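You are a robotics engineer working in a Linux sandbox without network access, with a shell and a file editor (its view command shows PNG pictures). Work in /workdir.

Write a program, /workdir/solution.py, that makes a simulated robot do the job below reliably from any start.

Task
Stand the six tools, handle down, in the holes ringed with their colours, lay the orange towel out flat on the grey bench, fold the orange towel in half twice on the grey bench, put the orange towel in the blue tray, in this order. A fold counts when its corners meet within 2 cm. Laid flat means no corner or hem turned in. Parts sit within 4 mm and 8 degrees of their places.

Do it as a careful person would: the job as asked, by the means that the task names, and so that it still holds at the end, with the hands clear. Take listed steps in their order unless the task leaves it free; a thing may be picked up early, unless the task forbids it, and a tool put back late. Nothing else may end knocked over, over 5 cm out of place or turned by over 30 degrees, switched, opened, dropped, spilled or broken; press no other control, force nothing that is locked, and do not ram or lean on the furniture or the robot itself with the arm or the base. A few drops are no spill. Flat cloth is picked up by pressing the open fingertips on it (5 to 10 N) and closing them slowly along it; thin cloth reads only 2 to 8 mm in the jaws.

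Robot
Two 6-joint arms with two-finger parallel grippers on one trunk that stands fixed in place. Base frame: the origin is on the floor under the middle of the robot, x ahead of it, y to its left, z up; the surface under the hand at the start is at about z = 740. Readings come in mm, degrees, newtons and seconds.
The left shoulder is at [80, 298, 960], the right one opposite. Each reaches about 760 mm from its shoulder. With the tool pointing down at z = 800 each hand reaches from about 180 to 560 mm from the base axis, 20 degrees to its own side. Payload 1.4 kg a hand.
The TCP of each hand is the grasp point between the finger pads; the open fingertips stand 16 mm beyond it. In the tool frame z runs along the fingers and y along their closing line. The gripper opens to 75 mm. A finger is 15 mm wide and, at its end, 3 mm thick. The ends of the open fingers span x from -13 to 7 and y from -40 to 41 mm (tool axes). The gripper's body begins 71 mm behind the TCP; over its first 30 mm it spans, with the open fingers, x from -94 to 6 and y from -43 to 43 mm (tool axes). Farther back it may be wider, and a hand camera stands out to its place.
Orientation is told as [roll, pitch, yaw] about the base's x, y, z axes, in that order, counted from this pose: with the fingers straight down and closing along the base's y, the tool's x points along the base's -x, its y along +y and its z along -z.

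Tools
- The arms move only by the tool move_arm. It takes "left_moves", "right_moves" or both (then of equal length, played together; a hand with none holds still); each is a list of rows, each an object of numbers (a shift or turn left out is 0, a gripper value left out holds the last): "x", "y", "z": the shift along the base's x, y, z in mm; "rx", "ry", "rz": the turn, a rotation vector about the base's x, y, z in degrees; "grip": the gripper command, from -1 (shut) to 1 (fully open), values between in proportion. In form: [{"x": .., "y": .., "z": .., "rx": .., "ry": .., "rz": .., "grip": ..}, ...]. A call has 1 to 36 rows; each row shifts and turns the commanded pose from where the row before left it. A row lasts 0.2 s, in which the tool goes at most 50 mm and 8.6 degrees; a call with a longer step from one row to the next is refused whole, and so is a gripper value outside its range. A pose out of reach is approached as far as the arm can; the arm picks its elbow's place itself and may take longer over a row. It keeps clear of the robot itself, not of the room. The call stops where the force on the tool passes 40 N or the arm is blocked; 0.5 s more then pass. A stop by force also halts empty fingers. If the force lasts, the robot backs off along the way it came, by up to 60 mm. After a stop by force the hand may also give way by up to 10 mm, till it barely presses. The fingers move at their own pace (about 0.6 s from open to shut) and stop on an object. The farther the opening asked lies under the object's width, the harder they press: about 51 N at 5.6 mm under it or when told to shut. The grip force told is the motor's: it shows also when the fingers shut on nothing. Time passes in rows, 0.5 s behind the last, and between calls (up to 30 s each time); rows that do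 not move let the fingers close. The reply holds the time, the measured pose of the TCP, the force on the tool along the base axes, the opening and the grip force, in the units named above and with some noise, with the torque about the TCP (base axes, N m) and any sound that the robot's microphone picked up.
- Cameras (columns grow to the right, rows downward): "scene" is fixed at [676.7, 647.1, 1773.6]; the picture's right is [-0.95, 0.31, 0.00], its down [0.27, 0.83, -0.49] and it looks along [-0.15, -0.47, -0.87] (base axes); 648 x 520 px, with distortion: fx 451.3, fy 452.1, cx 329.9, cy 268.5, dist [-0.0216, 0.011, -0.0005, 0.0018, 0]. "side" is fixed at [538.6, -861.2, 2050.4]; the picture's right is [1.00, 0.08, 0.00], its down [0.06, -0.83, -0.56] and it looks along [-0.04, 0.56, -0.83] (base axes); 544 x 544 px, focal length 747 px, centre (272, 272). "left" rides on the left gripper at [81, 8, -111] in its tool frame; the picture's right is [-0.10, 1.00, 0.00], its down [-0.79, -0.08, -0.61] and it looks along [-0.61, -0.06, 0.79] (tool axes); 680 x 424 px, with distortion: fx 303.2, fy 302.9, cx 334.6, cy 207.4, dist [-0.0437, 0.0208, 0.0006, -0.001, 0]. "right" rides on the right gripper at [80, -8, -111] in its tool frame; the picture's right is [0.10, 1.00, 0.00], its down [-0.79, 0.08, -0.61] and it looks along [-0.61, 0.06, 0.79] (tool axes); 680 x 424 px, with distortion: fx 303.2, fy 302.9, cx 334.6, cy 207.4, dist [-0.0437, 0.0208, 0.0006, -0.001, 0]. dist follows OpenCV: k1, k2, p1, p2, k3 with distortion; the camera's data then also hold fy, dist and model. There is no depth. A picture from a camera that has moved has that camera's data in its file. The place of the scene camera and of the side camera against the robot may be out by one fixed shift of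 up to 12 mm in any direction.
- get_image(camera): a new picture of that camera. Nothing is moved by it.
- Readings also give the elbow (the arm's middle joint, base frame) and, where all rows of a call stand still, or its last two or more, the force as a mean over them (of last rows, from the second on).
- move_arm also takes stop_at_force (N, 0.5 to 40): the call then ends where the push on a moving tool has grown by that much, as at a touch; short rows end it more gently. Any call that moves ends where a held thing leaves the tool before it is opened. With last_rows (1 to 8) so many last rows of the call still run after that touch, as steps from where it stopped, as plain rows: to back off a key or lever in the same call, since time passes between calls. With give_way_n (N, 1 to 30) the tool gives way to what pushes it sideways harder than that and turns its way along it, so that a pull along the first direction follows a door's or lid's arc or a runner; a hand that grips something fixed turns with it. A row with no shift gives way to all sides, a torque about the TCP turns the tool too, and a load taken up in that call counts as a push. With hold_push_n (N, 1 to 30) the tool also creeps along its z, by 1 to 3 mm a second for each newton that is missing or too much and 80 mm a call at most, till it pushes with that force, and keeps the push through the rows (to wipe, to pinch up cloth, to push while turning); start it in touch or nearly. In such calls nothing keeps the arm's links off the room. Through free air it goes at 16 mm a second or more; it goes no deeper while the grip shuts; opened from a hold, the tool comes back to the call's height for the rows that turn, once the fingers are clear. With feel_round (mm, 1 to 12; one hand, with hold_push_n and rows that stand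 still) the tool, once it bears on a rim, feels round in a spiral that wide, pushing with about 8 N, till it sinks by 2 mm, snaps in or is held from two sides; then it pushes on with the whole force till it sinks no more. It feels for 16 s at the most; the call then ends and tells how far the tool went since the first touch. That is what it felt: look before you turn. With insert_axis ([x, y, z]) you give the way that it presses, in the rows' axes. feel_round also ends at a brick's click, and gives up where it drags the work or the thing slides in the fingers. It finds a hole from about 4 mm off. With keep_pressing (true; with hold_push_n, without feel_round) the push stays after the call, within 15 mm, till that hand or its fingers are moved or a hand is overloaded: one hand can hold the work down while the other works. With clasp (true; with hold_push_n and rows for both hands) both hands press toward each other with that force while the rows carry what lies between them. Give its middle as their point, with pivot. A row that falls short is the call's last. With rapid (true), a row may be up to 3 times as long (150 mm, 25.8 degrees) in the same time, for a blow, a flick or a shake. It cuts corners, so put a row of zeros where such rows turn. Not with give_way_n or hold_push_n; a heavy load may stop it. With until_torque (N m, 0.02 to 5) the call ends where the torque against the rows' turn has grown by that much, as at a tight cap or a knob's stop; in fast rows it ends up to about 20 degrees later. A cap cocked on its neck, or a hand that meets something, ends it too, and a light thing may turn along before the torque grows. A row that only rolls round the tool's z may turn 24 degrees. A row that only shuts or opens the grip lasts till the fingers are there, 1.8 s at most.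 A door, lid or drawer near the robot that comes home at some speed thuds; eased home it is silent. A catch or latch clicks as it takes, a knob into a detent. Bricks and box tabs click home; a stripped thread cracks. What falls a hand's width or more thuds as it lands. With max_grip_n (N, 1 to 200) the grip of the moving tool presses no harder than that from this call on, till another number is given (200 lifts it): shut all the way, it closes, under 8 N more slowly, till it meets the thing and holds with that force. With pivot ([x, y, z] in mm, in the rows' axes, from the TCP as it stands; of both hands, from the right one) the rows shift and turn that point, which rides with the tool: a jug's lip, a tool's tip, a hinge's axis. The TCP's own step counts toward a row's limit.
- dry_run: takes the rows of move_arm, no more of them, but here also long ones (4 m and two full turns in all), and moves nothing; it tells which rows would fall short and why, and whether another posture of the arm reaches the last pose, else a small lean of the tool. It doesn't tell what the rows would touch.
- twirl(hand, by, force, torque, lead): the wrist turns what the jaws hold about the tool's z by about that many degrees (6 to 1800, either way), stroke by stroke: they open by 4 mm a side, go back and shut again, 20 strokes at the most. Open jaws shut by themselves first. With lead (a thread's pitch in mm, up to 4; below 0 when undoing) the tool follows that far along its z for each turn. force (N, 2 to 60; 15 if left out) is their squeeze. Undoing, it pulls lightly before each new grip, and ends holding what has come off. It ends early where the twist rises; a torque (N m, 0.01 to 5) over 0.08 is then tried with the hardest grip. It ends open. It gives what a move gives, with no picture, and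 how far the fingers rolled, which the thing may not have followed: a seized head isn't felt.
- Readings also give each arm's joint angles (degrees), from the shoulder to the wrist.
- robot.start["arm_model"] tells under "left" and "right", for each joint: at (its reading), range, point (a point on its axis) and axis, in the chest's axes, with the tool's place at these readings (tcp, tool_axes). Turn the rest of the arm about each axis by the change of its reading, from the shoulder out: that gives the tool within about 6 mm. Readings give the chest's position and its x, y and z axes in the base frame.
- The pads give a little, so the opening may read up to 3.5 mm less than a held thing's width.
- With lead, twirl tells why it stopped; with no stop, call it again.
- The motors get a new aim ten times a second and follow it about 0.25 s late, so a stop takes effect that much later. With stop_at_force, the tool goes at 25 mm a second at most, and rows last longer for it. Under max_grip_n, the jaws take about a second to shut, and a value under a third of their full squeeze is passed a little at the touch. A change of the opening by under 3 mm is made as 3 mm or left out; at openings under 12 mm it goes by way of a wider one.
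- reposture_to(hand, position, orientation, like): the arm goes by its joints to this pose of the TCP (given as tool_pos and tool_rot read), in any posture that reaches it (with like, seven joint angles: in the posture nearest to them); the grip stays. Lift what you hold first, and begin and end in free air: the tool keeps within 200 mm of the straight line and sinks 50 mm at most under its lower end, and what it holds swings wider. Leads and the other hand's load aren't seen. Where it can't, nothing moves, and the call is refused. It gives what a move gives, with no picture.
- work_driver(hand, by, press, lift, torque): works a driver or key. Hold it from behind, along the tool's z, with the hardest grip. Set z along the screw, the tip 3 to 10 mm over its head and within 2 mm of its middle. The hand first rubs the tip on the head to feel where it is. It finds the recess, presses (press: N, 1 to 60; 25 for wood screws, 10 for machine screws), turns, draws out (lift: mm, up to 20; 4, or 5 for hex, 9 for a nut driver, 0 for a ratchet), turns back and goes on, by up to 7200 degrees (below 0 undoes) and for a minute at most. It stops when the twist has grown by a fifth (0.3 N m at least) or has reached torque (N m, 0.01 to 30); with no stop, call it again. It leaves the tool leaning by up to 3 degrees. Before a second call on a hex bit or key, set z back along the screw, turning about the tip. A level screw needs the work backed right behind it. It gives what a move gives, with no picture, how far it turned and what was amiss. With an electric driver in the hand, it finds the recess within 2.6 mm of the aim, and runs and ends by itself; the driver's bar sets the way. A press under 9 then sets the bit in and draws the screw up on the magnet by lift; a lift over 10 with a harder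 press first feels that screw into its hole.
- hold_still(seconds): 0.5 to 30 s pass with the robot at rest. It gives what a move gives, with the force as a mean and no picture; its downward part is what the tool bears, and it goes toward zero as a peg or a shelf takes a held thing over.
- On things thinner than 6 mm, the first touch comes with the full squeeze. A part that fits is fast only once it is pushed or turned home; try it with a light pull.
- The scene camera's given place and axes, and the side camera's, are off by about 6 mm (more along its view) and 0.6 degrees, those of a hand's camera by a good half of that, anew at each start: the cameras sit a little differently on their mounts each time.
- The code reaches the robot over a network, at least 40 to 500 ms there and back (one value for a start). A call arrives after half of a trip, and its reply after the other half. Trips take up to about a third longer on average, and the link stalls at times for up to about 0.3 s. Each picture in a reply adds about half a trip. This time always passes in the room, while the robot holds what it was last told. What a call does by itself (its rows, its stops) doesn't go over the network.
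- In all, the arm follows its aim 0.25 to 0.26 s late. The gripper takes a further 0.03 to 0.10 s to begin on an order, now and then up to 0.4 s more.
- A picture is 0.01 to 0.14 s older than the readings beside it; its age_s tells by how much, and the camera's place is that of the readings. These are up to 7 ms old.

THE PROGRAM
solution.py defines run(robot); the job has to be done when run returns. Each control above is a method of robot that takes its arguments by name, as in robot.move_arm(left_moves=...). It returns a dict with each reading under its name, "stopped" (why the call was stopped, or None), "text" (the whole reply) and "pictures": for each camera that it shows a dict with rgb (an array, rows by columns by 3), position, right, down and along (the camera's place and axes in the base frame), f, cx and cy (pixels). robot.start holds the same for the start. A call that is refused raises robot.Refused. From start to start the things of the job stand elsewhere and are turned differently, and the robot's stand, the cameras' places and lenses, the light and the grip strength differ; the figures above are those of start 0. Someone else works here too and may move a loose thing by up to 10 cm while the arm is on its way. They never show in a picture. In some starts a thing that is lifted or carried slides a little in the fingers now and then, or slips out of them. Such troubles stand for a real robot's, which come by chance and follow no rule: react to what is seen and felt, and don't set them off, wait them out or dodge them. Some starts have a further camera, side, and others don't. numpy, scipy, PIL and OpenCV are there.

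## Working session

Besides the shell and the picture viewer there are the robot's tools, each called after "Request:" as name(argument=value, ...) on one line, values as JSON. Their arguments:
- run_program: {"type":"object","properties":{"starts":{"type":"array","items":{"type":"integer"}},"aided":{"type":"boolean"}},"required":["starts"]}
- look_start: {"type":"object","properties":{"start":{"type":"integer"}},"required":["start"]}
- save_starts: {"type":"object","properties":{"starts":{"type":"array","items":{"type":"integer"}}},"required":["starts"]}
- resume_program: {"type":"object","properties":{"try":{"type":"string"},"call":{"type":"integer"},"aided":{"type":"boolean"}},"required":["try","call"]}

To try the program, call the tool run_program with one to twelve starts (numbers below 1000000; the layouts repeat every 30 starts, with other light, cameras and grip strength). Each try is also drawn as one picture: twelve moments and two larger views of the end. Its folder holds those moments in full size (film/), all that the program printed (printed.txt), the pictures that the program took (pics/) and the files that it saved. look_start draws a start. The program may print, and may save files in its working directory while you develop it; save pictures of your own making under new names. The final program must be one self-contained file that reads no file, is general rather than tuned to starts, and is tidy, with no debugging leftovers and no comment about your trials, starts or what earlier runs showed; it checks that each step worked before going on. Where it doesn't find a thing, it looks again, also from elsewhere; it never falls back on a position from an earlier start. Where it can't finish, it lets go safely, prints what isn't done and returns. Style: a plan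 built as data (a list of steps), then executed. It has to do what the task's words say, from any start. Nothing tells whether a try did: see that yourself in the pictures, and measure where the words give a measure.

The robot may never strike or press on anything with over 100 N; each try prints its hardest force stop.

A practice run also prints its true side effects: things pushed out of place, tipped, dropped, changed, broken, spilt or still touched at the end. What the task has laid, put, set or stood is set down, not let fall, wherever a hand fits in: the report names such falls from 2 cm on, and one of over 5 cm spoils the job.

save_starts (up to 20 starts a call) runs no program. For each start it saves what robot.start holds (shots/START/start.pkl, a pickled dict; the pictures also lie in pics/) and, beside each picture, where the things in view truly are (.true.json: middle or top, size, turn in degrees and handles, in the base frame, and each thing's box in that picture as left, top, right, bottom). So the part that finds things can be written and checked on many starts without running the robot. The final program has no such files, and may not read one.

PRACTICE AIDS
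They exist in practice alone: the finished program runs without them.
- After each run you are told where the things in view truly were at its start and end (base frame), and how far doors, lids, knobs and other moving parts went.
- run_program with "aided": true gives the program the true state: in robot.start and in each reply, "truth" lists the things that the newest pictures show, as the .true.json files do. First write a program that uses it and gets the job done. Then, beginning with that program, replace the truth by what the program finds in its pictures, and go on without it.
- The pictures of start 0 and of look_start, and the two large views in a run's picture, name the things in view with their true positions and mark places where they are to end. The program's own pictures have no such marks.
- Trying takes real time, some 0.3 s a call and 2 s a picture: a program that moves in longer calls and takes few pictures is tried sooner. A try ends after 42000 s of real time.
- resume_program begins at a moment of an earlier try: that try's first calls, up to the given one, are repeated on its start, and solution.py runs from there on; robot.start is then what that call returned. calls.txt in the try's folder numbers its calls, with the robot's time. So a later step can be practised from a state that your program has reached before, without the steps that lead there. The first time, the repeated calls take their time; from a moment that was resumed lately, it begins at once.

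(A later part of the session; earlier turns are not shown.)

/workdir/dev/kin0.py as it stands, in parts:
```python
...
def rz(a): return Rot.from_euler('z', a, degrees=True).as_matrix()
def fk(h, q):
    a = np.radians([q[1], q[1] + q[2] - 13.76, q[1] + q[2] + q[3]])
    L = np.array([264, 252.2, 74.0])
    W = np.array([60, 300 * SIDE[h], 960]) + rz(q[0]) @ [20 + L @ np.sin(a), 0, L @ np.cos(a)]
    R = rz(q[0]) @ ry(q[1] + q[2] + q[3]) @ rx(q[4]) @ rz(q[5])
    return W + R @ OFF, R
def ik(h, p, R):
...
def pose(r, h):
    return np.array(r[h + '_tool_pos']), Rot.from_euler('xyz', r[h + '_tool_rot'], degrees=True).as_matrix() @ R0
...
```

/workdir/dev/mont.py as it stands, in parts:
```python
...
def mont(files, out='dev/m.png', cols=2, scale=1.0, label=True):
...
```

View /workdir/dev/m.png

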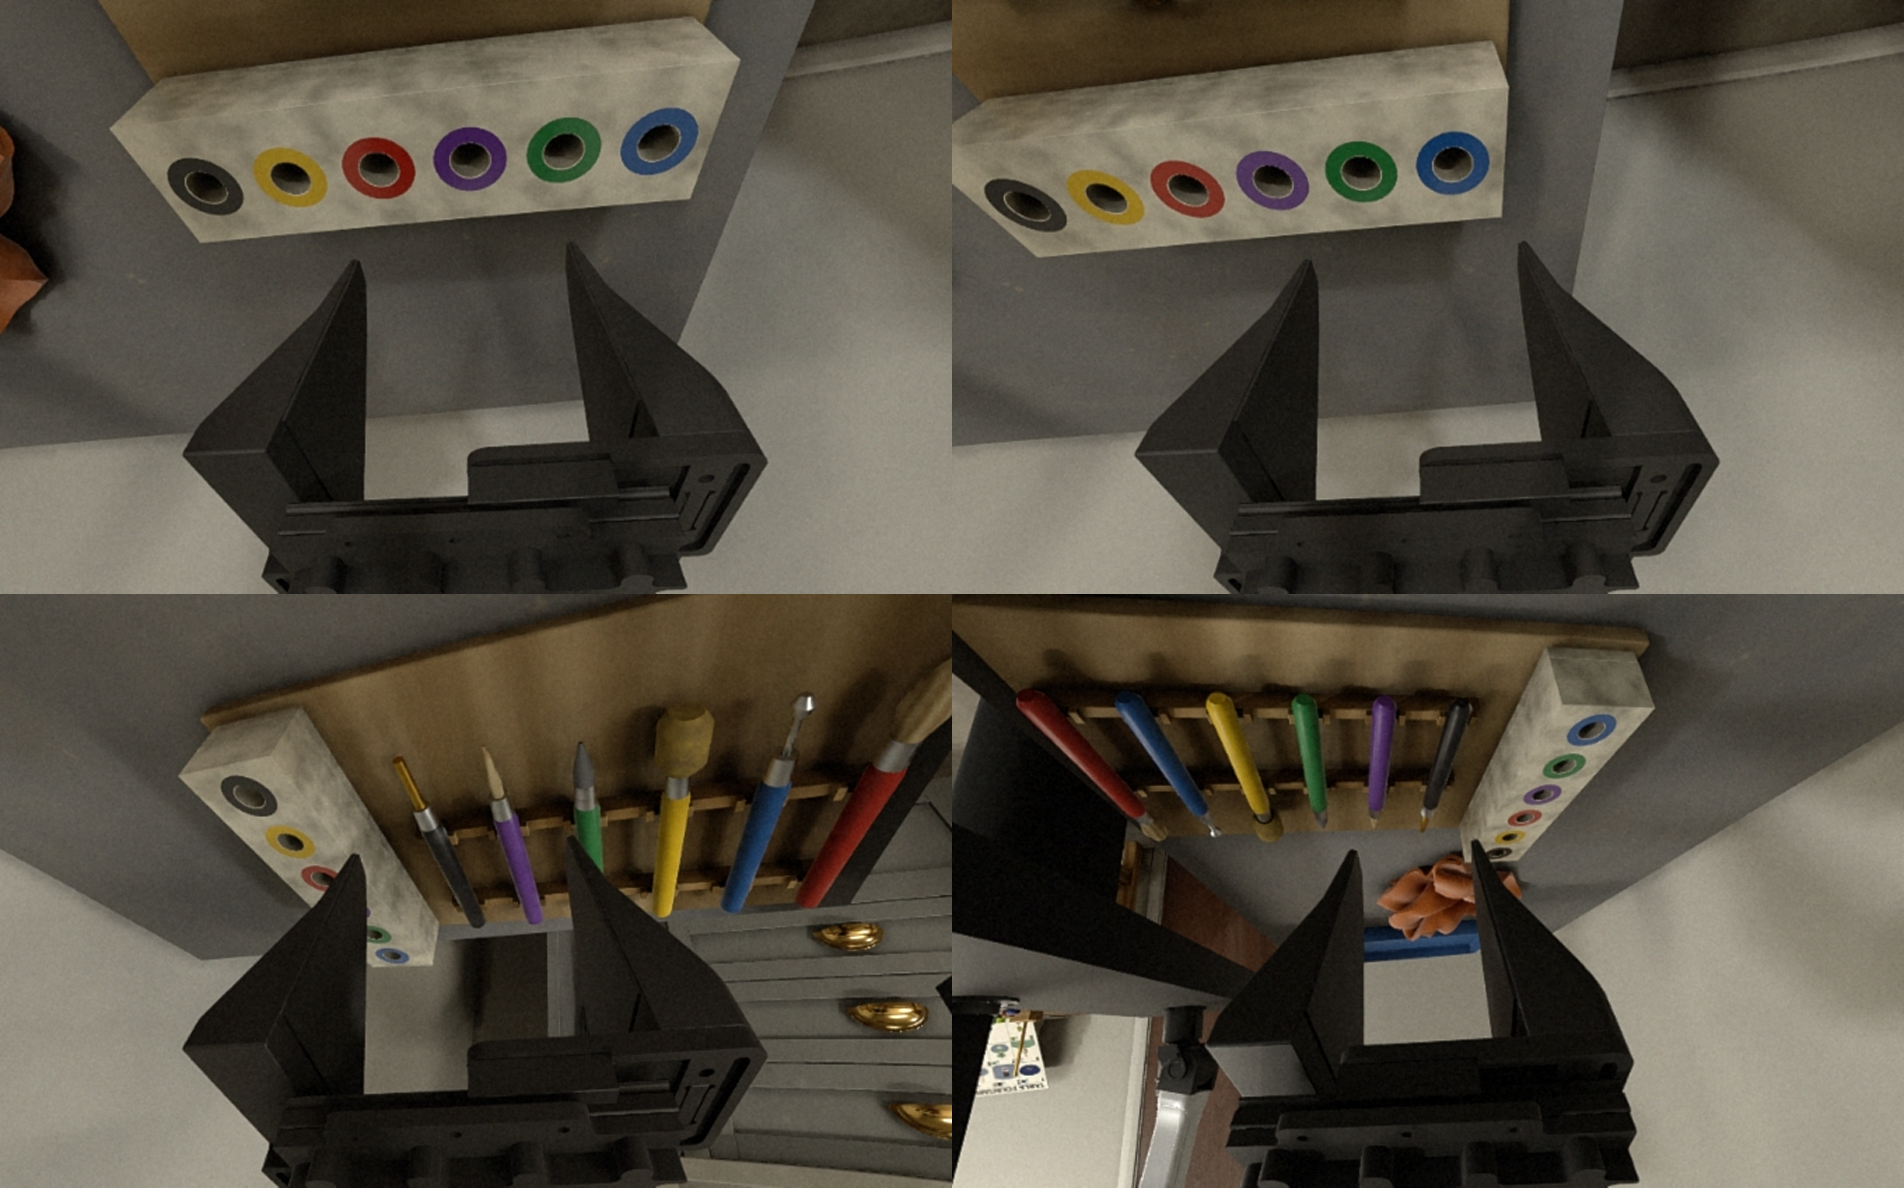

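```bash
cd /workdir; cat > dev/vis0.py <<'EOF'
import cv2, numpy as np
from scipy.spatial.transform import Rotation as Rot
from scipy.optimize import least_squares
from scipy.ndimage import map_coordinates, gaussian_filter1d

def cam_of(p):
    return np.array(p['position'], float), np.c_[p['right'], p['down'], p['along']]
def project(p, C, R, X):
    Y = (X - C) @ R
    z = np.maximum(Y[..., 2], 1e-3)
    x, y = Y[..., 0] / z, Y[..., 1] / z
    k1, k2, p1, p2, k3 = p.get('dist', [0] * 5)
    r2 = np.minimum(x * x + y * y, 4)
    s = 1 + r2 * (k1 + r2 * (k2 + r2 * k3))
    return np.stack([p['f'] * (x * s + 2 * p1 * x * y + p2 * (r2 + 2 * x * x)) + p['cx'],
                     p.get('fy', p['f']) * (y * s + p1 * (r2 + 2 * y * y) + 2 * p2 * x * y) + p['cy']], -1)
HUE = dict(red=3, yellow=47, green=135, blue=212, purple=275)
def members(rgb):
    hsv = cv2.cvtColor(cv2.GaussianBlur(rgb, (0, 0), 0.8).astype(np.float32) / 255, cv2.COLOR_RGB2HSV)
    out = {}
    for c, h in HUE.items():
        d = np.abs((hsv[..., 0] - h + 180) % 360 - 180)
        w = dict(red=9, yellow=8, green=35, blue=22, purple=30)[c]
        smin = dict(red=.5, yellow=.66, green=.3, blue=.35, purple=.3)[c]
        out[c] = ((d < w) & (hsv[..., 1] > smin) & (hsv[..., 2] > 0.12)).astype(np.float32)
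    return out
STICKS = ['red', 'blue', 'yellow', 'green', 'purple', 'black']
RINGS = ['black', 'yellow', 'red', 'purple', 'green', 'blue']
G0 = dict(sx=135.5, sy=0., pitch=32., rr=13.4, rx=0., hole=7.6, z=30.)
for i, c in enumerate(STICKS):
    G0['x' + c] = -150 + 43. * i; G0['r' + c] = 6.5 if c != 'black' else 5; G0['e' + c] = 78.; G0['f' + c] = -25.; G0['z' + c] = 30.
def edges(G, C):
    """points, tangents, tags in the board frame"""
    P, T, tag = [], [], []
    def line(a, b, n, t):
        a, b = np.array(a, float), np.array(b, float)
        for s in (np.arange(n) + .5) / n:
            P.append(a + s * (b - a)); T.append((b - a) / np.linalg.norm(b - a)); tag.append(t)
    for s in (-1, 1):
        if s * C[1] < 110: line((-160, s * 110, 12), (95, s * 110, 12), 16, 'board')
    if C[0] > -170: line((-170, -100, 12), (-170, 100, 12), 14, 'board')
    for s in (-1, 1):
        if s * (C[0] - G['sx']) < 27: line((G['sx'] + s * 27, G['sy'] - 98, 52), (G['sx'] + s * 27, G['sy'] + 98, 52), 12, 'stand')
        if s * C[1] < 104: line((G['sx'] - 24, G['sy'] + s * 104, 52), (G['sx'] + 24, G['sy'] + s * 104, 52), 5, 'stand')
    if C[0] < G['sx'] - 27: line((G['sx'] - 27, -98, 12), (G['sx'] - 27, 98, 12), 8, 'foot')
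    for i, c in enumerate(RINGS):
        for a in np.arange(14) * 2 * np.pi / 14:
            P.append([G['sx'] + G['rx'] + G['rr'] * np.cos(a), G['sy'] + (i - 2.5) * G['pitch'] + G['rr'] * np.sin(a), 52.2]); T.append([-np.sin(a), np.cos(a), 0]); tag.append('ring' + c)
    for c in STICKS:
        o = np.array([G['x' + c], 0, G['z' + c]])
        v = (C - o) * [1, 0, 1]; d = np.linalg.norm(v); v /= d
        r = G['r' + c]
        for s in (-1, 1):
            n = v * r / d + s * np.array([v[2], 0, -v[0]]) * np.sqrt(1 - (r / d) ** 2)
            line(o + r * n + [0, -18, 0], o + r * n + [0, 70, 0], 10, c)
        for a in (-.5, 0, .5):
            n = v * np.cos(a) + np.array([v[2], 0, -v[0]]) * np.sin(a)
            P.append(o + r * n + [0, G['f' + c], 0]); T.append([n[2], 0, -n[0]]); tag.append('f' + c)
    return np.array(P), np.array(T), np.array(tag)
def coarse(p, C, R):
    M = members(p['rgb']); H, W = M['red'].shape
    best = None
    pts = {c: np.array([[G0['x' + c], y, 30] for y in np.linspace(-22, 74, 9)] + [[135.5 + 10 * np.cos(a), (RINGS.index(c) - 2.5) * 32 + 10 * np.sin(a), 52] for a in np.arange(6) * 1.047]) for c in HUE}
    for sig, span, n in ((7, (8, 8, 6), (17, 17, 5)), (2.5, (1.2, 1.2, 3), (9, 9, 7))):
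        B = {c: cv2.GaussianBlur(M[c], (0, 0), sig) - cv2.GaussianBlur(M[c], (0, 0), sig * 3) for c in M}
        g = np.stack(np.meshgrid(*[np.linspace(-s, s, k) for s, k in zip(span, n)]), -1).reshape(-1, 3)
        Rs = R @ Rot.from_rotvec(g, degrees=True).as_matrix()
        sc = 0
        for c in M:
            uv = project(p, C, Rs, pts[c][None])
            sc = sc + map_coordinates(B[c], [uv[..., 1], uv[..., 0]], order=1).sum(1)
        R = Rs[np.argmax(sc)]
    return C, R
def feat(rgb):
    return cv2.cvtColor(rgb.astype(np.float32) / 255, cv2.COLOR_RGB2Lab) * np.float32([0.6, 1, 1])
def search(p, F, C, R, P, T, reach, free):
    uv = project(p, C, R, P); t = project(p, C, R, P + T * .5) - uv
    t /= np.linalg.norm(t, axis=1)[:, None] + 1e-9
    n = t[:, ::-1] * [1, -1]
    s = np.arange(-reach - 2, reach + 2.01, .5)
    prof = 0
    for o in (-1, 0, 1):
        xy = (uv[:, None] + s[None, :, None] * n[:, None] + o * t[:, None]).astype(np.float32)
        prof = prof + cv2.remap(F, xy[..., 0] - .5, xy[..., 1] - .5, cv2.INTER_LINEAR, borderMode=cv2.BORDER_REPLICATE) / 3
    g = np.linalg.norm(gaussian_filter1d(prof, 1.4, axis=1, order=1), axis=2) * 2
    k = np.argmax((g * np.exp(-.5 * (s / reach) ** 2))[:, 4:-4], 1) + 4
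    i = np.arange(len(P))
    for _ in range(2): k = np.clip(k + (g[i, k + 1] > g[i, k]) - (g[i, k - 1] > g[i, k]), 2, len(s) - 3)
    a, b, c = g[i, k - 1], g[i, k], g[i, k + 1]
    d = s[k] + .25 * (a - c) / np.minimum(a - 2 * b + c, -1e-6)
    H, W = F.shape[:2]
    ok = (b > 1.5) & (b >= a) & (b >= c) & (uv[:, 0] > 6) & (uv[:, 0] < W - 6) & (uv[:, 1] > 6) & (uv[:, 1] < H - 6)
    ok &= free[np.clip(uv[:, 1], 0, H - 1).astype(int), np.clip(uv[:, 0], 0, W - 1).astype(int)]
    return uv + d[:, None] * n, n, ok
def free_mask(rgb):
    v = cv2.GaussianBlur(rgb.max(2), (0, 0), 1)
    dark = cv2.morphologyEx(((v < 58) & (rgb.max(2).astype(int) - rgb.min(2) < 18)).astype(np.uint8), cv2.MORPH_OPEN, np.ones((5, 5)))
    dark[:165] = 0
    n, lab = cv2.connectedComponents(dark)
    m = np.isin(lab, [l for l in np.unique(lab[-20:, 250:450]) if l])
    return cv2.dilate(m.astype(np.uint8), np.ones((11, 11))) == 0
def moved(C, R, x):
    return C + x[:3], Rot.from_rotvec(x[3:6], degrees=True).as_matrix() @ R
def fit(p, C, R, G, reaches=(7, 5, 3, 2, 2)):
    F = feat(p['rgb']); free = free_mask(p['rgb']) if p['f'] < 350 else np.ones(F.shape[:2], bool)
    C0, R0_ = C, R
    for reach in reaches:
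        P, T, tag = edges(G, C)
        m, n, ok = search(p, F, C, R, P, T, reach, free)
        f = lambda x: np.r_[((project(p, *moved(C, R, x), P[ok]) - m[ok]) * n[ok]).sum(1), (C + x[:3] - C0) / 60]
        s = least_squares(f, np.zeros(6), loss='cauchy', f_scale=reach / 5)
        C, R = moved(C, R, s.x)
    res = s.fun[:-3]
    J = s.jac
    return C, R, dict(P=P, m=m, n=n, ok=ok, res=res, tag=tag, H=J.T @ J)
EOF
cat > dev/a1.py <<'EOF'
import sys,pickle; sys.path.insert(0,'dev')
from kin0 import *; from vis0 import *; from mont import mont
np.set_printoptions(precision=1, suppress=True, linewidth=200)
import os
G=pickle.load(open('dev/G.pkl','rb')) if os.path.exists('dev/G.pkl') else G0
out=[];ims=[]
for st in (0,2,7):
    T,log,pics=pickle.load(open(f'runs/004_start{st}/log.pkl','rb'))
    B=np.r_[T['tool board']['centre'][:2],740]; RB=rz(T['tool board']['yaw']+90)
    for k,(h,qc,r,p) in enumerate(log):
        C,R=cam_of(p); C=RB.T@(C-B); R=RB.T@R
        C1,R1=coarse(p,C,R)
        C1,R1,I=fit(p,C1,R1,G)
        good=(np.abs(I['res'])<.7).sum()
        if st==2: print(st,k,h,good,I['ok'].sum(),RB@(C1-C),RB@Rot.from_matrix(R1@R.T).as_rotvec(degrees=True))
        out.append(dict(st=st,k=k,h=h,qc=qc,r=r,p=p,C=C1,R=R1,I=I,B=B,RB=RB,good=good))
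        im=cv2.resize(p['rgb'][...,::-1],None,fx=1.4,fy=1.4)
        for u,o in zip(project(p,C1,R1,I['P']),I['ok']): cv2.circle(im,tuple(np.clip(u*1.4,-9999,9999).astype(int)),1,(0,255,0) if o else (0,0,255),-1)
        ims.append(im)
pickle.dump(out,open('dev/fits.pkl','wb'))
mont([ims[i] for i in (38+1,38+11,38+23,38+30)])
EOF
time python3 dev/a1.py
```

```text
2 0 left 128 162 [-7.5  5.5  2.2] [ 0.2  2.3 -1.7]
2 1 left 138 192 [-4.8  3.5  6.7] [-1.1  1.7 -1.6]
2 2 left 119 175 [-7.6  5.7  0.9] [-0.4  1.6 -2. ]
2 3 left 155 215 [-2.7 19.6  6.3] [-1.5  2.7 -2.1]
2 4 left 108 164 [-0.3  9.4  7.5] [-1.5  2.2 -1.7]
2 5 left 128 184 [-8.  13.3  4.6] [-0.7  2.8 -2.1]
2 6 left 130 195 [-8.4 15.8 -0.2] [-1.   1.6 -3.2]
2 7 left 128 172 [ 0.6 11.   5.7] [-2.1  1.3 -1.4]
2 8 left 146 208 [-8.8  5.   1.5] [-0.2  2.1 -2. ]
2 9 left 82 130 [ 0.2 12.3  8.4] [-1.5  2.9 -1.3]
2 10 left 150 241 [-1.3 11.7  6.6] [-1.9  2.4 -1.3]
2 11 left 148 213 [-5.2  4.9  1.7] [-1.2  2.5 -1.6]
2 12 left 148 212 [0.6 3.2 9.7] [-2.3  0.1 -0.6]
2 13 left 171 218 [-4.7  6.2  3.2] [-1.   2.8 -1.5]
2 14 left 142 221 [-8.2  5.5  3.7] [-1.2  2.6 -1.8]
2 15 left 152 220 [-2.   7.6  6.2] [-1.5  2.7 -1. ]
2 16 left 182 227 [-8.6  5.4 -0.2] [-0.1  2.4 -2. ]
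2 17 left 149 202 [5.7 2.4 0.6] [-0.3  1.3 -1.5]
2 18 left 171 254 [ 6.6  8.1 -3. ] [-1.2 -0.9 -1.1]
2 19 left 87 189 [ 3.1 15.8 -2.9] [-1.8  1.1 -2.4]
2 20 left 141 223 [ 6.2 12.7 -2.2] [-1.1  1.3 -1.8]
2 21 left 150 216 [ 5.8 14.   1.2] [-1.7  1.8 -1.3]
2 22 left 63 96 [-7.8 16.1 -9.2] [-0.9 -1.8 -1.8]
2 23 left 46 99 [-7.3  3.7 -2.2] [1.2 0.2 0.2]
2 24 left 62 96 [-10.    5.1  -8.6] [-0.7 -1.8 -1.1]
2 25 left 110 183 [-11.8 -14.1 -35. ] [-1.5 -3.3 -1.3]
2 26 right 202 257 [-6.2 14.1 -2.1] [ 1.8 -1.6 -1.6]
2 27 right 156 190 [-9.8 18.2 -2.6] [ 1.5 -1.9 -2.1]
2 28 right 162 227 [-8.  17.  -4.1] [ 1.5 -2.2 -1.5]
2 29 right 185 262 [-7.7 15.9 -4.9] [ 0.7 -2.3 -1.6]
2 30 right 171 243 [-6.6 15.3 -7.1] [ 1.  -2.2 -2. ]
2 31 right 206 254 [-7.6 16.7 -1.4] [ 1.  -2.3 -1.9]
2 32 right 190 267 [-6.2 15.2 -5.7] [ 1.  -2.1 -2.1]
2 33 right 170 225 [-4.8 15.1 -2.1] [ 0.7 -1.9 -1.6]
2 34 right 173 215 [-5.3 14.3 -3.8] [ 0.7 -2.1 -1.8]
2 35 right 213 254 [-7.5 15.8 -1.1] [ 1.1 -1.9 -2.2]
2 36 right 216 271 [-6.5 17.1  0.7] [ 1.4 -1.6 -2. ]
2 37 right 184 252 [-5.9 16.5 -3.4] [ 1.  -2.2 -1.7]
real	0m19.899s
user	0m19.141s
sys	0m1.247s
```

View /workdir/dev/m.png

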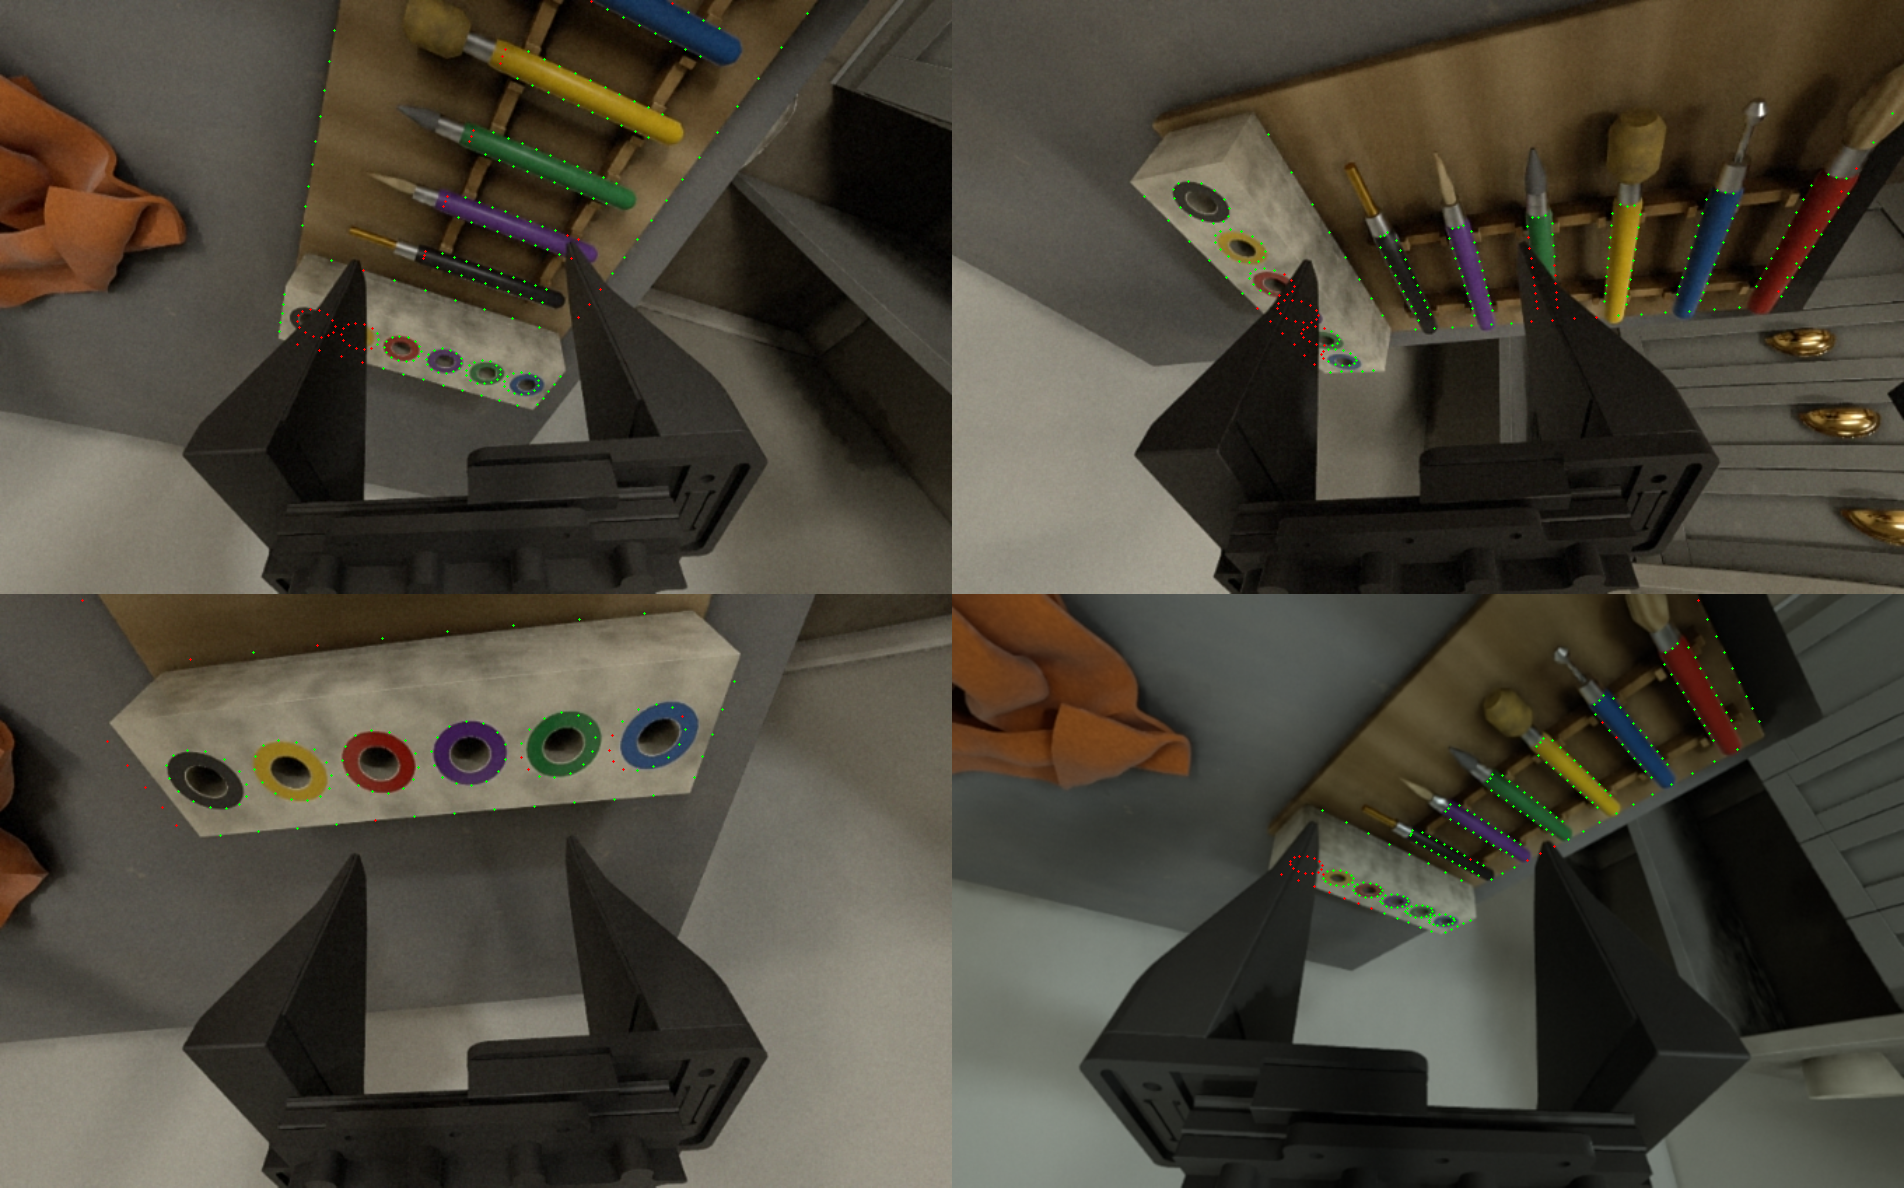

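```bash
cd /workdir; cat > dev/a2.py <<'EOF'
import sys,pickle; sys.path.insert(0,'dev')
from kin0 import *; from vis0 import *
np.set_printoptions(precision=1, suppress=True, linewidth=200)
out=pickle.load(open('dev/fits.pkl','rb'))
G=dict(G0); G['pitch']=32.7
for c in STICKS: G['f'+c]=-29
keys=[k for k in G if k[0]!='e' and k not in('hole','z')]
for it in range(5):
    A=np.eye(len(keys))*1e-2; b=np.zeros(len(keys)); tot=[]
    for o in out:
        o['C'],o['R'],I=fit(o['p'],o['C'],o['R'],G,(6,4,3) if it<2 else (3,2)); o['I']=I
        ok=I['ok']; o['good']=(np.abs(I['res'])<.7).sum()
        if o['good']<0.55*ok.sum() or ok.sum()<50: continue
        def res(G,x):
            P=edges(G,o['C'])[0]
            if len(P)!=len(ok): return None
            return ((project(o['p'],*moved(o['C'],o['R'],x),P[ok])-I['m'][ok])*I['n'][ok]).sum(1)
        r0=res(G,np.zeros(6))
        if r0 is None: continue
        try:
            Jp=np.array([(res(G,np.eye(6)[i]*.01)-r0)/.01 for i in range(6)]).T
            Jg=np.array([(res({**G,k:G[k]+.01},np.zeros(6))-r0)/.01 for k in keys]).T
        except TypeError: continue
        w=1/np.sqrt(1+(r0/(1 if it<2 else .5))**2); Jp*=w[:,None]; Jg*=w[:,None]; r=r0*w
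        Q=np.linalg.qr(Jp)[0]; Jg-=Q@(Q.T@Jg); r-=Q@(Q.T@r)
        A+=Jg.T@Jg; b+=Jg.T@r; tot+=list(r0)
    d=-np.linalg.solve(A,b)*1.3
    for k,v in zip(keys,d): G[k]+=v
    print(it,np.median(np.abs(tot)),len(tot))
print({k:round(float(v),2) for k,v in G.items()})
pickle.dump(G,open('dev/G.pkl','wb')); pickle.dump(out,open('dev/fits.pkl','wb'))
EOF
time python3 dev/a2.py
```

```text
0 0.3195760456713472 24373
1 0.15879255396471786 24547
2 0.1411052313955809 24452
3 0.13865339261947127 24449
4 0.13909020219614654 24448
{'sx': 136.71, 'sy': 0.01, 'pitch': 34.03, 'rr': 13.15, 'rx': 0.01, 'hole': 7.6, 'z': 30.0, 'xred': -149.81, 'rred': 6.46, 'ered': 78.0, 'fred': -29.81, 'zred': 30.86, 'xblue': -106.71, 'rblue': 6.43, 'eblue': 78.0, 'fblue': -29.92, 'zblue': 30.81, 'xyellow': -63.37, 'ryellow': 6.57, 'eyellow': 78.0, 'fyellow': -30.03, 'zyellow': 30.4, 'xgreen': -20.3, 'rgreen': 6.36, 'egreen': 78.0, 'fgreen': -29.89, 'zgreen': 30.56, 'xpurple': 22.85, 'rpurple': 6.32, 'epurple': 78.0, 'fpurple': -29.86, 'zpurple': 30.52, 'xblack': 65.88, 'rblack': 6.05, 'eblack': 78.0, 'fblack': -29.78, 'zblack': 30.45}
real	0m53.923s
user	0m53.885s
sys	0m1.186s
```

```bash
cd /workdir; cat > dev/a3.py <<'EOF'
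import sys,pickle; sys.path.insert(0,'dev')
from kin0 import *; from vis0 import *
np.set_printoptions(precision=2, suppress=True, linewidth=200)
out=pickle.load(open('dev/fits.pkl','rb'))
G=pickle.load(open('dev/G.pkl','rb'))
if 'fixed' not in G:
    G.update(sx=136.3,pitch=34.,rr=13.1,fixed=1)
    for i,c in enumerate(STICKS): G['x'+c]=-150+43*i+.2; G['f'+c]=-29.9; G['z'+c]=30.4
    for o in out:
        o['C'],o['R'],o['I']=fit(o['p'],o['C'],o['R'],G,(3,2,2)); o['good']=(np.abs(o['I']['res'])<.5).sum()
    pickle.dump(G,open('dev/G.pkl','wb')); pickle.dump(out,open('dev/fits.pkl','wb'))
def torques(h,q):
    # gravity torque per joint for a rough mass model
    def cm(q):
        a=np.radians([q[1],q[1]+q[2]-13.76,q[1]+q[2]+q[3]])
        e=264*np.cos(a[0]); w=e+252*np.cos(a[1]); W=w+74*np.cos(a[2])
        R=fk(h,q)[1]
        return 1.4*e/2+1.0*(e+w)/2+0.45*w+0.4*W+0.75*(W+(R@[8,0,70])[2])
    return np.array([-(cm(q+np.eye(6)[j]*.01)-cm(q))/np.radians(.01) for j in range(6)])*9.81e-3
def qread(o):
    return ik(o['h'],*pose(o['r'],o['h']))
for st in (0,2,7):
    D=[o for o in out if o['st']==st and o['good']>0.7*o['I']['ok'].sum() and o['good']>60]
    for o in D:
        o['q']=qread(o); o['tau']=torques(o['h'],o['q']); o['lag']=o['q']-o['qc']
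        p,R=pose(o['r'],o['h']); C,Rc=cam_of(o['p']); U,_,V=np.linalg.svd(Rc); o['mp']=R.T@(C-p); o['mR']=R.T@U@V
        o['L']=np.linalg.cholesky(np.linalg.inv(np.linalg.inv(o['I']['H'])*0.4**2+np.diag([.3]*3+[.08]*3)**2)).T
    for h in ('left','right'):
      Dh=[o for o in D if o['h']==h]
      for model in (0,1,2,3):
        def f(x,raw=False):
            r=[]
            for o in Dh:
                q=o['q']+x[:6]
                if model>=1: q=q+x[15:21]*o['tau']
                if model>=2: q=q+x[21:27]*np.tanh(o['tau']/.05)
                if model>=3: q=q+x[27:33]*np.tanh(o['lag']/.5)
                p,R=fk(h,q)
                C=p+R@(o['mp']+x[6:9]); Rc=R@Rot.from_rotvec(x[9:12],degrees=True).as_matrix()@o['mR']
                RB=o['RB']@rz(x[14]); C=RB.T@(C-o['B']-[x[12],x[13],0]); Rc=RB.T@Rc
                e=np.r_[C-o['C'],Rot.from_matrix(Rc@o['R'].T).as_rotvec(degrees=True)]
                r.append(e if raw else o['L']@e)
            if raw: return np.array(r)
            return np.r_[np.ravel(r),x[:6]/3,x[6:9]/3,x[9:12]/.4,x[12:15]/.3,x[15:]/2]
        s=least_squares(f,np.zeros(33),loss='soft_l1',f_scale=2); x=s.x
        print(st,h,len(Dh),'m',model,'cost',round(s.cost),'rms',f(x,True).std(0))
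        if model in(1,3): print('      off',x[:6],'mount',x[6:12],'\n      comp',x[15:21],'bl',x[21:27],'dir',x[27:33])
print(np.array([o['tau'] for o in D]).mean(0),np.array([o['tau'] for o in D]).std(0))
EOF
time python3 dev/a3.py
```

```text
0 left 26 m 0 cost 207 rms [0.71 0.92 0.77 0.12 0.26 0.17]
0 left 26 m 1 cost 179 rms [0.71 0.81 0.73 0.13 0.15 0.17]
      off [-0.54 -1.13  1.27 -0.97 -0.73  1.07] mount [-0.21  3.26  1.9   0.07  0.24 -0.05] 
      comp [-0.    0.06 -0.09  0.62  0.39  1.08] bl [0. 0. 0. 0. 0. 0.] dir [0. 0. 0. 0. 0. 0.]
0 left 26 m 2 cost 176 rms [0.68 0.82 0.73 0.13 0.16 0.17]
0 left 26 m 3 cost 106 rms [0.69 0.58 0.58 0.11 0.13 0.11]
      off [-0.55 -0.76  0.66 -1.1  -0.74  1.08] mount [-0.29  3.3   1.16  0.08  0.25 -0.05] 
      comp [ 0.    0.07 -0.04  0.35  0.33  0.02] bl [ 0.   -0.33  0.29  0.1  -0.04  0.02] dir [0.22 0.11 0.05 0.06 0.05 0.09]
0 right 12 m 0 cost 60 rms [0.66 0.68 1.29 0.13 0.1  0.17]
0 right 12 m 1 cost 52 rms [0.69 0.64 1.14 0.14 0.09 0.12]
      off [-0.36  0.72 -1.34  0.71 -0.19 -1.33] mount [-1.02 -1.5  -8.71  0.07 -0.22  0.04] 
      comp [-0.   -0.05  0.39 -0.34  1.26 -2.5 ] bl [0. 0. 0. 0. 0. 0.] dir [0. 0. 0. 0. 0. 0.]
0 right 12 m 2 cost 46 rms [0.65 0.59 1.13 0.1  0.1  0.11]
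0 right 12 m 3 cost 31 rms [0.71 0.52 1.07 0.09 0.08 0.07]
      off [-0.36  0.09 -0.98  0.51 -0.08 -1.37] mount [-0.42 -1.4  -7.65 -0.01 -0.24  0.04] 
      comp [ 0.    0.    0.37  0.08 -0.72 -0.02] bl [-0.    0.04 -0.43  0.23  0.19 -0.44] dir [0.11 0.09 0.05 0.08 0.1  0.08]
2 left 26 m 0 cost 287 rms [0.83 1.03 0.97 0.2  0.33 0.14]
2 left 26 m 1 cost 228 rms [0.74 0.69 1.04 0.2  0.22 0.13]
      off [ 0.5  -0.63  1.48  0.93  1.57  2.46] mount [ 5.96  2.89 -3.72  0.11  0.23 -0.03] 
      comp [ 0.    0.05 -0.17  1.07 -0.36  4.29] bl [0. 0. 0. 0. 0. 0.] dir [0. 0. 0. 0. 0. 0.]
2 left 26 m 2 cost 218 rms [0.74 0.71 1.02 0.2  0.21 0.12]
2 left 26 m 3 cost 143 rms [0.83 0.61 0.85 0.13 0.26 0.08]
      off [ 0.48 -0.18  0.79  0.82  1.52  2.24] mount [ 5.99  2.61 -4.46  0.1   0.24 -0.04] 
      comp [-0.    0.03 -0.13  0.62 -1.78  0.01] bl [-0.   -0.08  0.35  0.1   0.1   0.29] dir [ 0.3   0.1   0.   -0.01  0.13  0.11]
2 right 12 m 0 cost 80 rms [0.78 1.07 1.03 0.11 0.12 0.17]
2 right 12 m 1 cost 65 rms [0.77 0.99 0.85 0.12 0.12 0.18]
      off [ 0.95 -1.09  0.76 -2.76  1.05  1.28] mount [ 0.84 -1.33  2.84  0.31 -0.72  0.07] 
      comp [ 0.    0.08 -0.01  0.63  1.3   1.35] bl [0. 0. 0. 0. 0. 0.] dir [0. 0. 0. 0. 0. 0.]
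2 right 12 m 2 cost 64 rms [0.72 0.96 0.84 0.13 0.12 0.17]
2 right 12 m 3 cost 37 rms [0.57 0.82 0.75 0.13 0.09 0.11]
      off [ 1.06 -0.64  0.21 -1.79  1.06  1.25] mount [ 1.46 -2.1   2.36  0.34 -0.81  0.11] 
      comp [-0.    0.09  0.02  0.55  1.12  0.02] bl [-0.   -0.28  0.09 -0.78 -0.05  0.3 ] dir [0.28 0.1  0.11 0.06 0.11 0.03]
7 left 26 m 0 cost 440 rms [1.79 1.19 1.42 0.15 0.45 0.19]
7 left 26 m 1 cost 363 rms [1.63 1.1  1.41 0.14 0.35 0.19]
      off [ 0.37 -0.27  1.71  2.43  0.48 -1.94] mount [ 3.86 -2.82  0.63 -0.25  0.09  0.08] 
      comp [-0.    0.04 -0.37  1.4  -0.23  3.6 ] bl [0. 0. 0. 0. 0. 0.] dir [0. 0. 0. 0. 0. 0.]
7 left 26 m 2 cost 356 rms [1.6  1.09 1.4  0.14 0.34 0.19]
7 left 26 m 3 cost 268 rms [1.53 0.63 1.23 0.11 0.32 0.12]
      off [ 0.37 -0.11 -0.13  2.37  0.47 -1.95] mount [ 3.58 -2.67 -0.19 -0.25  0.1   0.09] 
      comp [-0.    0.04  0.    0.74 -0.29  0.  ] bl [-0.   -0.05 -0.06  0.09 -0.03  0.23] dir [ 0.25  0.04 -0.12 -0.04  0.07  0.11]
7 right 12 m 0 cost 84 rms [0.86 1.19 1.78 0.13 0.12 0.16]
7 right 12 m 1 cost 80 rms [0.88 1.15 1.65 0.13 0.1  0.15]
      off [ 0.74 -0.21 -1.65 -0.36  1.58  0.14] mount [-2.86  1.37  5.32  0.57  0.42 -0.04] 
      comp [-0.    0.01  0.47 -0.07  0.64  0.24] bl [0. 0. 0. 0. 0. 0.] dir [0. 0. 0. 0. 0. 0.]
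7 right 12 m 2 cost 78 rms [0.87 1.15 1.67 0.14 0.11 0.14]
7 right 12 m 3 cost 41 rms [0.62 0.68 1.61 0.12 0.06 0.1 ]
      off [ 0.79  0.23 -0.06 -0.39  1.65  0.29] mount [-2.31  2.22  3.39  0.61  0.33 -0.06] 
      comp [ 0.   -0.01  0.15  0.11 -0.12  0.01] bl [ 0.    0.1  -0.03 -0.17  0.06  0.09] dir [ 0.24  0.02 -0.08 -0.02  0.14  0.09]
[ 0.    9.09  5.32  0.31 -0.01  0.  ] [0.   2.28 0.29 0.26 0.13 0.01]
real	0m27.410s
user	0m27.583s
sys	0m0.200s
```

```bash
cd /workdir; cat > dev/a4.py <<'EOF'
import sys,pickle; sys.path.insert(0,'dev')
from kin0 import *
np.set_printoptions(precision=2, suppress=True, linewidth=200)
def jac(h,q):
    p,R=fk(h,q); J=[]
    for j in range(6):
        p2,R2=fk(h,q+np.eye(6)[j]*.01)
        J.append(np.r_[(p2-p)/1000,Rot.from_matrix(R2@R.T).as_rotvec()]/np.radians(.01))
    return np.array(J).T
def reg(D,name):
    tau=np.array([jac(h,q).T@np.r_[r[h+'_ft_force'],r[h+'_wrist_torque']] for h,qc,q,r in D]); lag=np.array([q-qc for h,qc,q,r in D])
    print(name,len(D))
    k=[np.polyfit(np.radians(lag[:,j]),tau[:,j],1) for j in range(6)]
    print('  k',np.array(k)[:,0],'bias',np.array(k)[:,1],'res',np.array([np.std(np.polyval(k[j],np.radians(lag[:,j]))-tau[:,j]) for j in range(6)]))
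    dq=np.array([D[i][1]-D[i-1][1] for i in range(1,len(D))]); L=lag[1:]
    print('  lag+',np.array([np.median(L[dq[:,j]>4,j]) for j in range(6)]),'lag-',np.array([np.median(L[dq[:,j]<-4,j]) for j in range(6)]),'sd',np.array([np.std(L[dq[:,j]<-4,j]) for j in range(6)]))
log=pickle.load(open('runs/003_start0/log.pkl','rb'))
reg([(h,ik(h,*c),ik(h,*pose(r,h)),r) for t,h,c,r in log if t=='hold' or t.startswith('step')],'003')
allD=[]
for st in (0,2,7):
    T,log,pics=pickle.load(open(f'runs/004_start{st}/log.pkl','rb'))
    for hh in ('left','right'):
        D=[(h,qc,ik(h,*pose(r,h)),r) for h,qc,r,p in log if h==hh]
        reg(D,f'{st} {hh}'); allD.append(D)
exec(open('dev/a3.py').read().split('def torques')[1].split('def qread')[0].join(['def torques','']))
for j in (1,2,3):
  for s in (1,-1):
    X=[];Y=[]
    for D in allD:
        for i in range(1,len(D)):
            if s*(D[i][1][j]-D[i-1][1][j])>4: X.append(torques(D[i][0],D[i][2])[j]); Y.append(D[i][2][j]-D[i][1][j])
    c=np.polyfit(X,Y,1); print(j,s,len(X),c,np.std(np.polyval(c,X)-Y),np.mean(X),np.mean(Y))
EOF
python3 dev/a4.py
```

```text
003 83
  k [ 23.98  -7.32  53.28 -15.66  -0.75   3.93] bias [-0.04 -0.   -0.19 -0.    0.01 -0.01] res [0.2  0.39 0.44 0.5  0.1  0.04]
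  lag+ [-0.09 -1.57 -0.82 -1.47 -1.04 -0.75] lag- [0.18 1.15 1.66 1.01 1.07 1.05] sd [0.2  1.03 0.81 0.35 0.14 0.19]
0 left 26
  k [ 13.49 -14.26  59.12 -21.81   2.26   2.44] bias [ 0.02  0.18 -0.29  0.01 -0.01 -0.02] res [0.37 0.36 0.52 0.83 0.1  0.14]
  lag+ [-0.16 -1.68 -0.81 -1.4  -1.28 -0.81] lag- [0.23 1.43 1.48 1.54 1.06 0.85] sd [0.16 0.58 0.53 0.16 0.14 0.16]
0 right 12
  k [-35.5  -22.2   65.53 -35.23   4.2   -0.58] bias [-0.21  0.39 -0.36 -0.38  0.05 -0.03] res [0.2  0.52 0.8  1.14 0.09 0.09]
  lag+ [-0.1  -1.85 -1.02 -1.56 -1.15 -0.94] lag- [-0.    1.98  1.89  1.42  1.16  1.01] sd [0.12 0.5  0.35 0.28 0.05 0.08]
2 left 26
  k [ 15.57 -15.36  55.65 -24.9    0.03   1.63] bias [-0.04  0.15 -0.22  0.03 -0.   -0.01] res [0.24 0.34 0.46 0.62 0.1  0.1 ]
  lag+ [-0.17 -1.33 -0.77 -1.11 -1.16 -0.59] lag- [0.36 1.28 1.33 1.19 1.09 0.86] sd [0.11 0.33 0.27 0.19 0.1  0.16]
2 right 12
  k [ 20.81 -18.77  78.69 -41.28   0.49   2.68] bias [-0.07  0.32 -0.23  0.3   0.03  0.05] res [0.32 0.54 0.55 0.69 0.11 0.06]
  lag+ [-0.26 -1.46 -0.7  -1.32 -0.88 -0.64] lag- [0.17 1.55 1.28 1.22 1.05 0.83] sd [0.1  0.14 0.5  0.25 0.12 0.15]
7 left 26
  k [  4.8  -13.48  56.26 -34.36  -0.43   4.28] bias [-0.08  0.19  0.01  0.19 -0.02  0.01] res [0.38 0.31 0.61 0.74 0.14 0.13]
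  lag+ [-0.23 -1.44 -1.01 -0.87 -1.17 -0.91] lag- [0.45 1.56 1.29 1.09 1.11 0.93] sd [0.31 0.44 0.77 0.4  0.16 0.19]
7 right 12
  k [ 39.71 -13.8   59.04 -26.69  -1.69   2.56] bias [ 0.06  0.19 -0.01  0.16  0.01  0.04] res [0.25 0.45 0.78 0.74 0.1  0.07]
  lag+ [-0.25 -1.51 -0.82 -1.08 -0.96 -0.77] lag- [0.49 1.76 0.82 1.49 0.98 0.9 ] sd [0.09 0.23 0.74 0.2  0.08 0.18]
1 1 44 [-0.04 -1.07] 0.34267157135502135 10.246604037620894 -1.450374741332045
1 -1 47 [0.13 0.54] 0.3073541351895851 7.765633586600171 1.5322489299433248
2 1 46 [ 0.16 -1.74] 0.2817889590820545 5.340430139042288 -0.8655070461640664
2 -1 52 [-0.39  3.32] 0.5986237318337244 5.337804234522722 1.2602806324655893
3 1 54 [-0.16 -1.13] 0.39762786898195973 0.2081170754318899 -1.16256666865295
3 -1 42 [0.72 0.97] 0.31060638188005074 0.40939665391929914 1.260692542816209
```

```bash
cd /workdir; cat > dev/a5.py <<'EOF'
import sys,pickle; sys.path.insert(0,'dev')
from kin0 import *
np.set_printoptions(precision=2, suppress=True, linewidth=200)
exec('def jac'+open('dev/a4.py').read().split('def jac')[1].split('def reg')[0])
log=pickle.load(open('runs/003_start0/log.pkl','rb'))
D=[(h,ik(h,*c),ik(h,*pose(r,h)),r) for t,h,c,r in log if t=='hold' or t.startswith('step')]
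for st in (0,2,7):
    T,log,pics=pickle.load(open(f'runs/004_start{st}/log.pkl','rb'))
    D+=[(h,qc,ik(h,*pose(r,h)),r) for h,qc,r,p in log]
for mode in ('force','full',.1,.2,.3,.5,1):
    A=[];b=[]
    for h,qc,q,r in D:
        J=jac(h,q)
        if mode=='force': M=np.linalg.pinv(J[:3].T)
        elif mode=='full': M=np.linalg.inv(J.T)[:3]
        else: M=(np.linalg.inv(J@J.T+np.diag([0,0,0,1,1,1])*mode**2*10)@J)[:3]
        A.append(M*np.radians(q-qc)); b.append(r[h+'_ft_force'])
    A=np.vstack(A); b=np.hstack(b); k=np.linalg.lstsq(A,b,rcond=None)[0]
    print(mode,k,(A@k-b).reshape(-1,3).std(0),b.reshape(-1,3).std(0))
EOF
python3 dev/a5.py
```

```text
force [ 17.1   12.01  95.03   1.38 -15.81 -51.87] [1.66 1.14 0.88] [3.38 1.82 1.16]
full [16.92 25.95  5.1   6.65  5.35  0.89] [1.37 0.86 0.85] [3.38 1.82 1.16]
0.1 [18.31 25.39 24.05  6.75  3.08  2.29] [1.15 0.91 0.77] [3.38 1.82 1.16]
0.2 [ 17.84  22.11  47.07   4.81 -21.12   3.69] [1.37 1.02 0.89] [3.38 1.82 1.16]
0.3 [ 12.53  18.59  63.21   3.18 -21.8    2.22] [1.5  1.08 0.9 ] [3.38 1.82 1.16]
0.5 [ 13.33  15.17  79.36   2.09 -15.72  -1.71] [1.59 1.12 0.89] [3.38 1.82 1.16]
1 [ 16.54  12.99  90.29   1.6  -15.5  -23.54] [1.64 1.14 0.89] [3.38 1.82 1.16]
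```

```bash
cd /workdir; cat > dev/a6.py <<'EOF'
import sys,pickle; sys.path.insert(0,'dev')
from kin0 import *; from vis0 import *
out=pickle.load(open('dev/fits.pkl','rb'))
ims=[]
for st,h in ((2,'left'),(2,'right')):
    S=[o['p']['rgb'].astype(np.float32) for o in out if o['st']==st and o['h']==h and o['r'][h+'_gripper_width']>74]
    m=np.percentile(np.array(S),80,axis=0)[150:350,120:560]
    im=cv2.resize(np.clip(m[...,::-1]*1.9,0,255).astype(np.uint8),None,fx=4,fy=4,interpolation=cv2.INTER_CUBIC)
    for u in range(120,560,20): cv2.line(im,((u-120)*4,0),((u-120)*4,8),(0,0,255)); cv2.putText(im,str(u),((u-120)*4,20),0,.4,(0,0,255))
    for v in range(160,350,20): cv2.line(im,(0,(v-150)*4),(8,(v-150)*4),(0,0,255)); cv2.putText(im,str(v),(10,(v-150)*4),0,.4,(0,0,255))
    ims.append(im)
cv2.imwrite('dev/m.png',np.vstack(ims)[:1200])
EOF
python3 dev/a6.py
```

```text
(no output)
```

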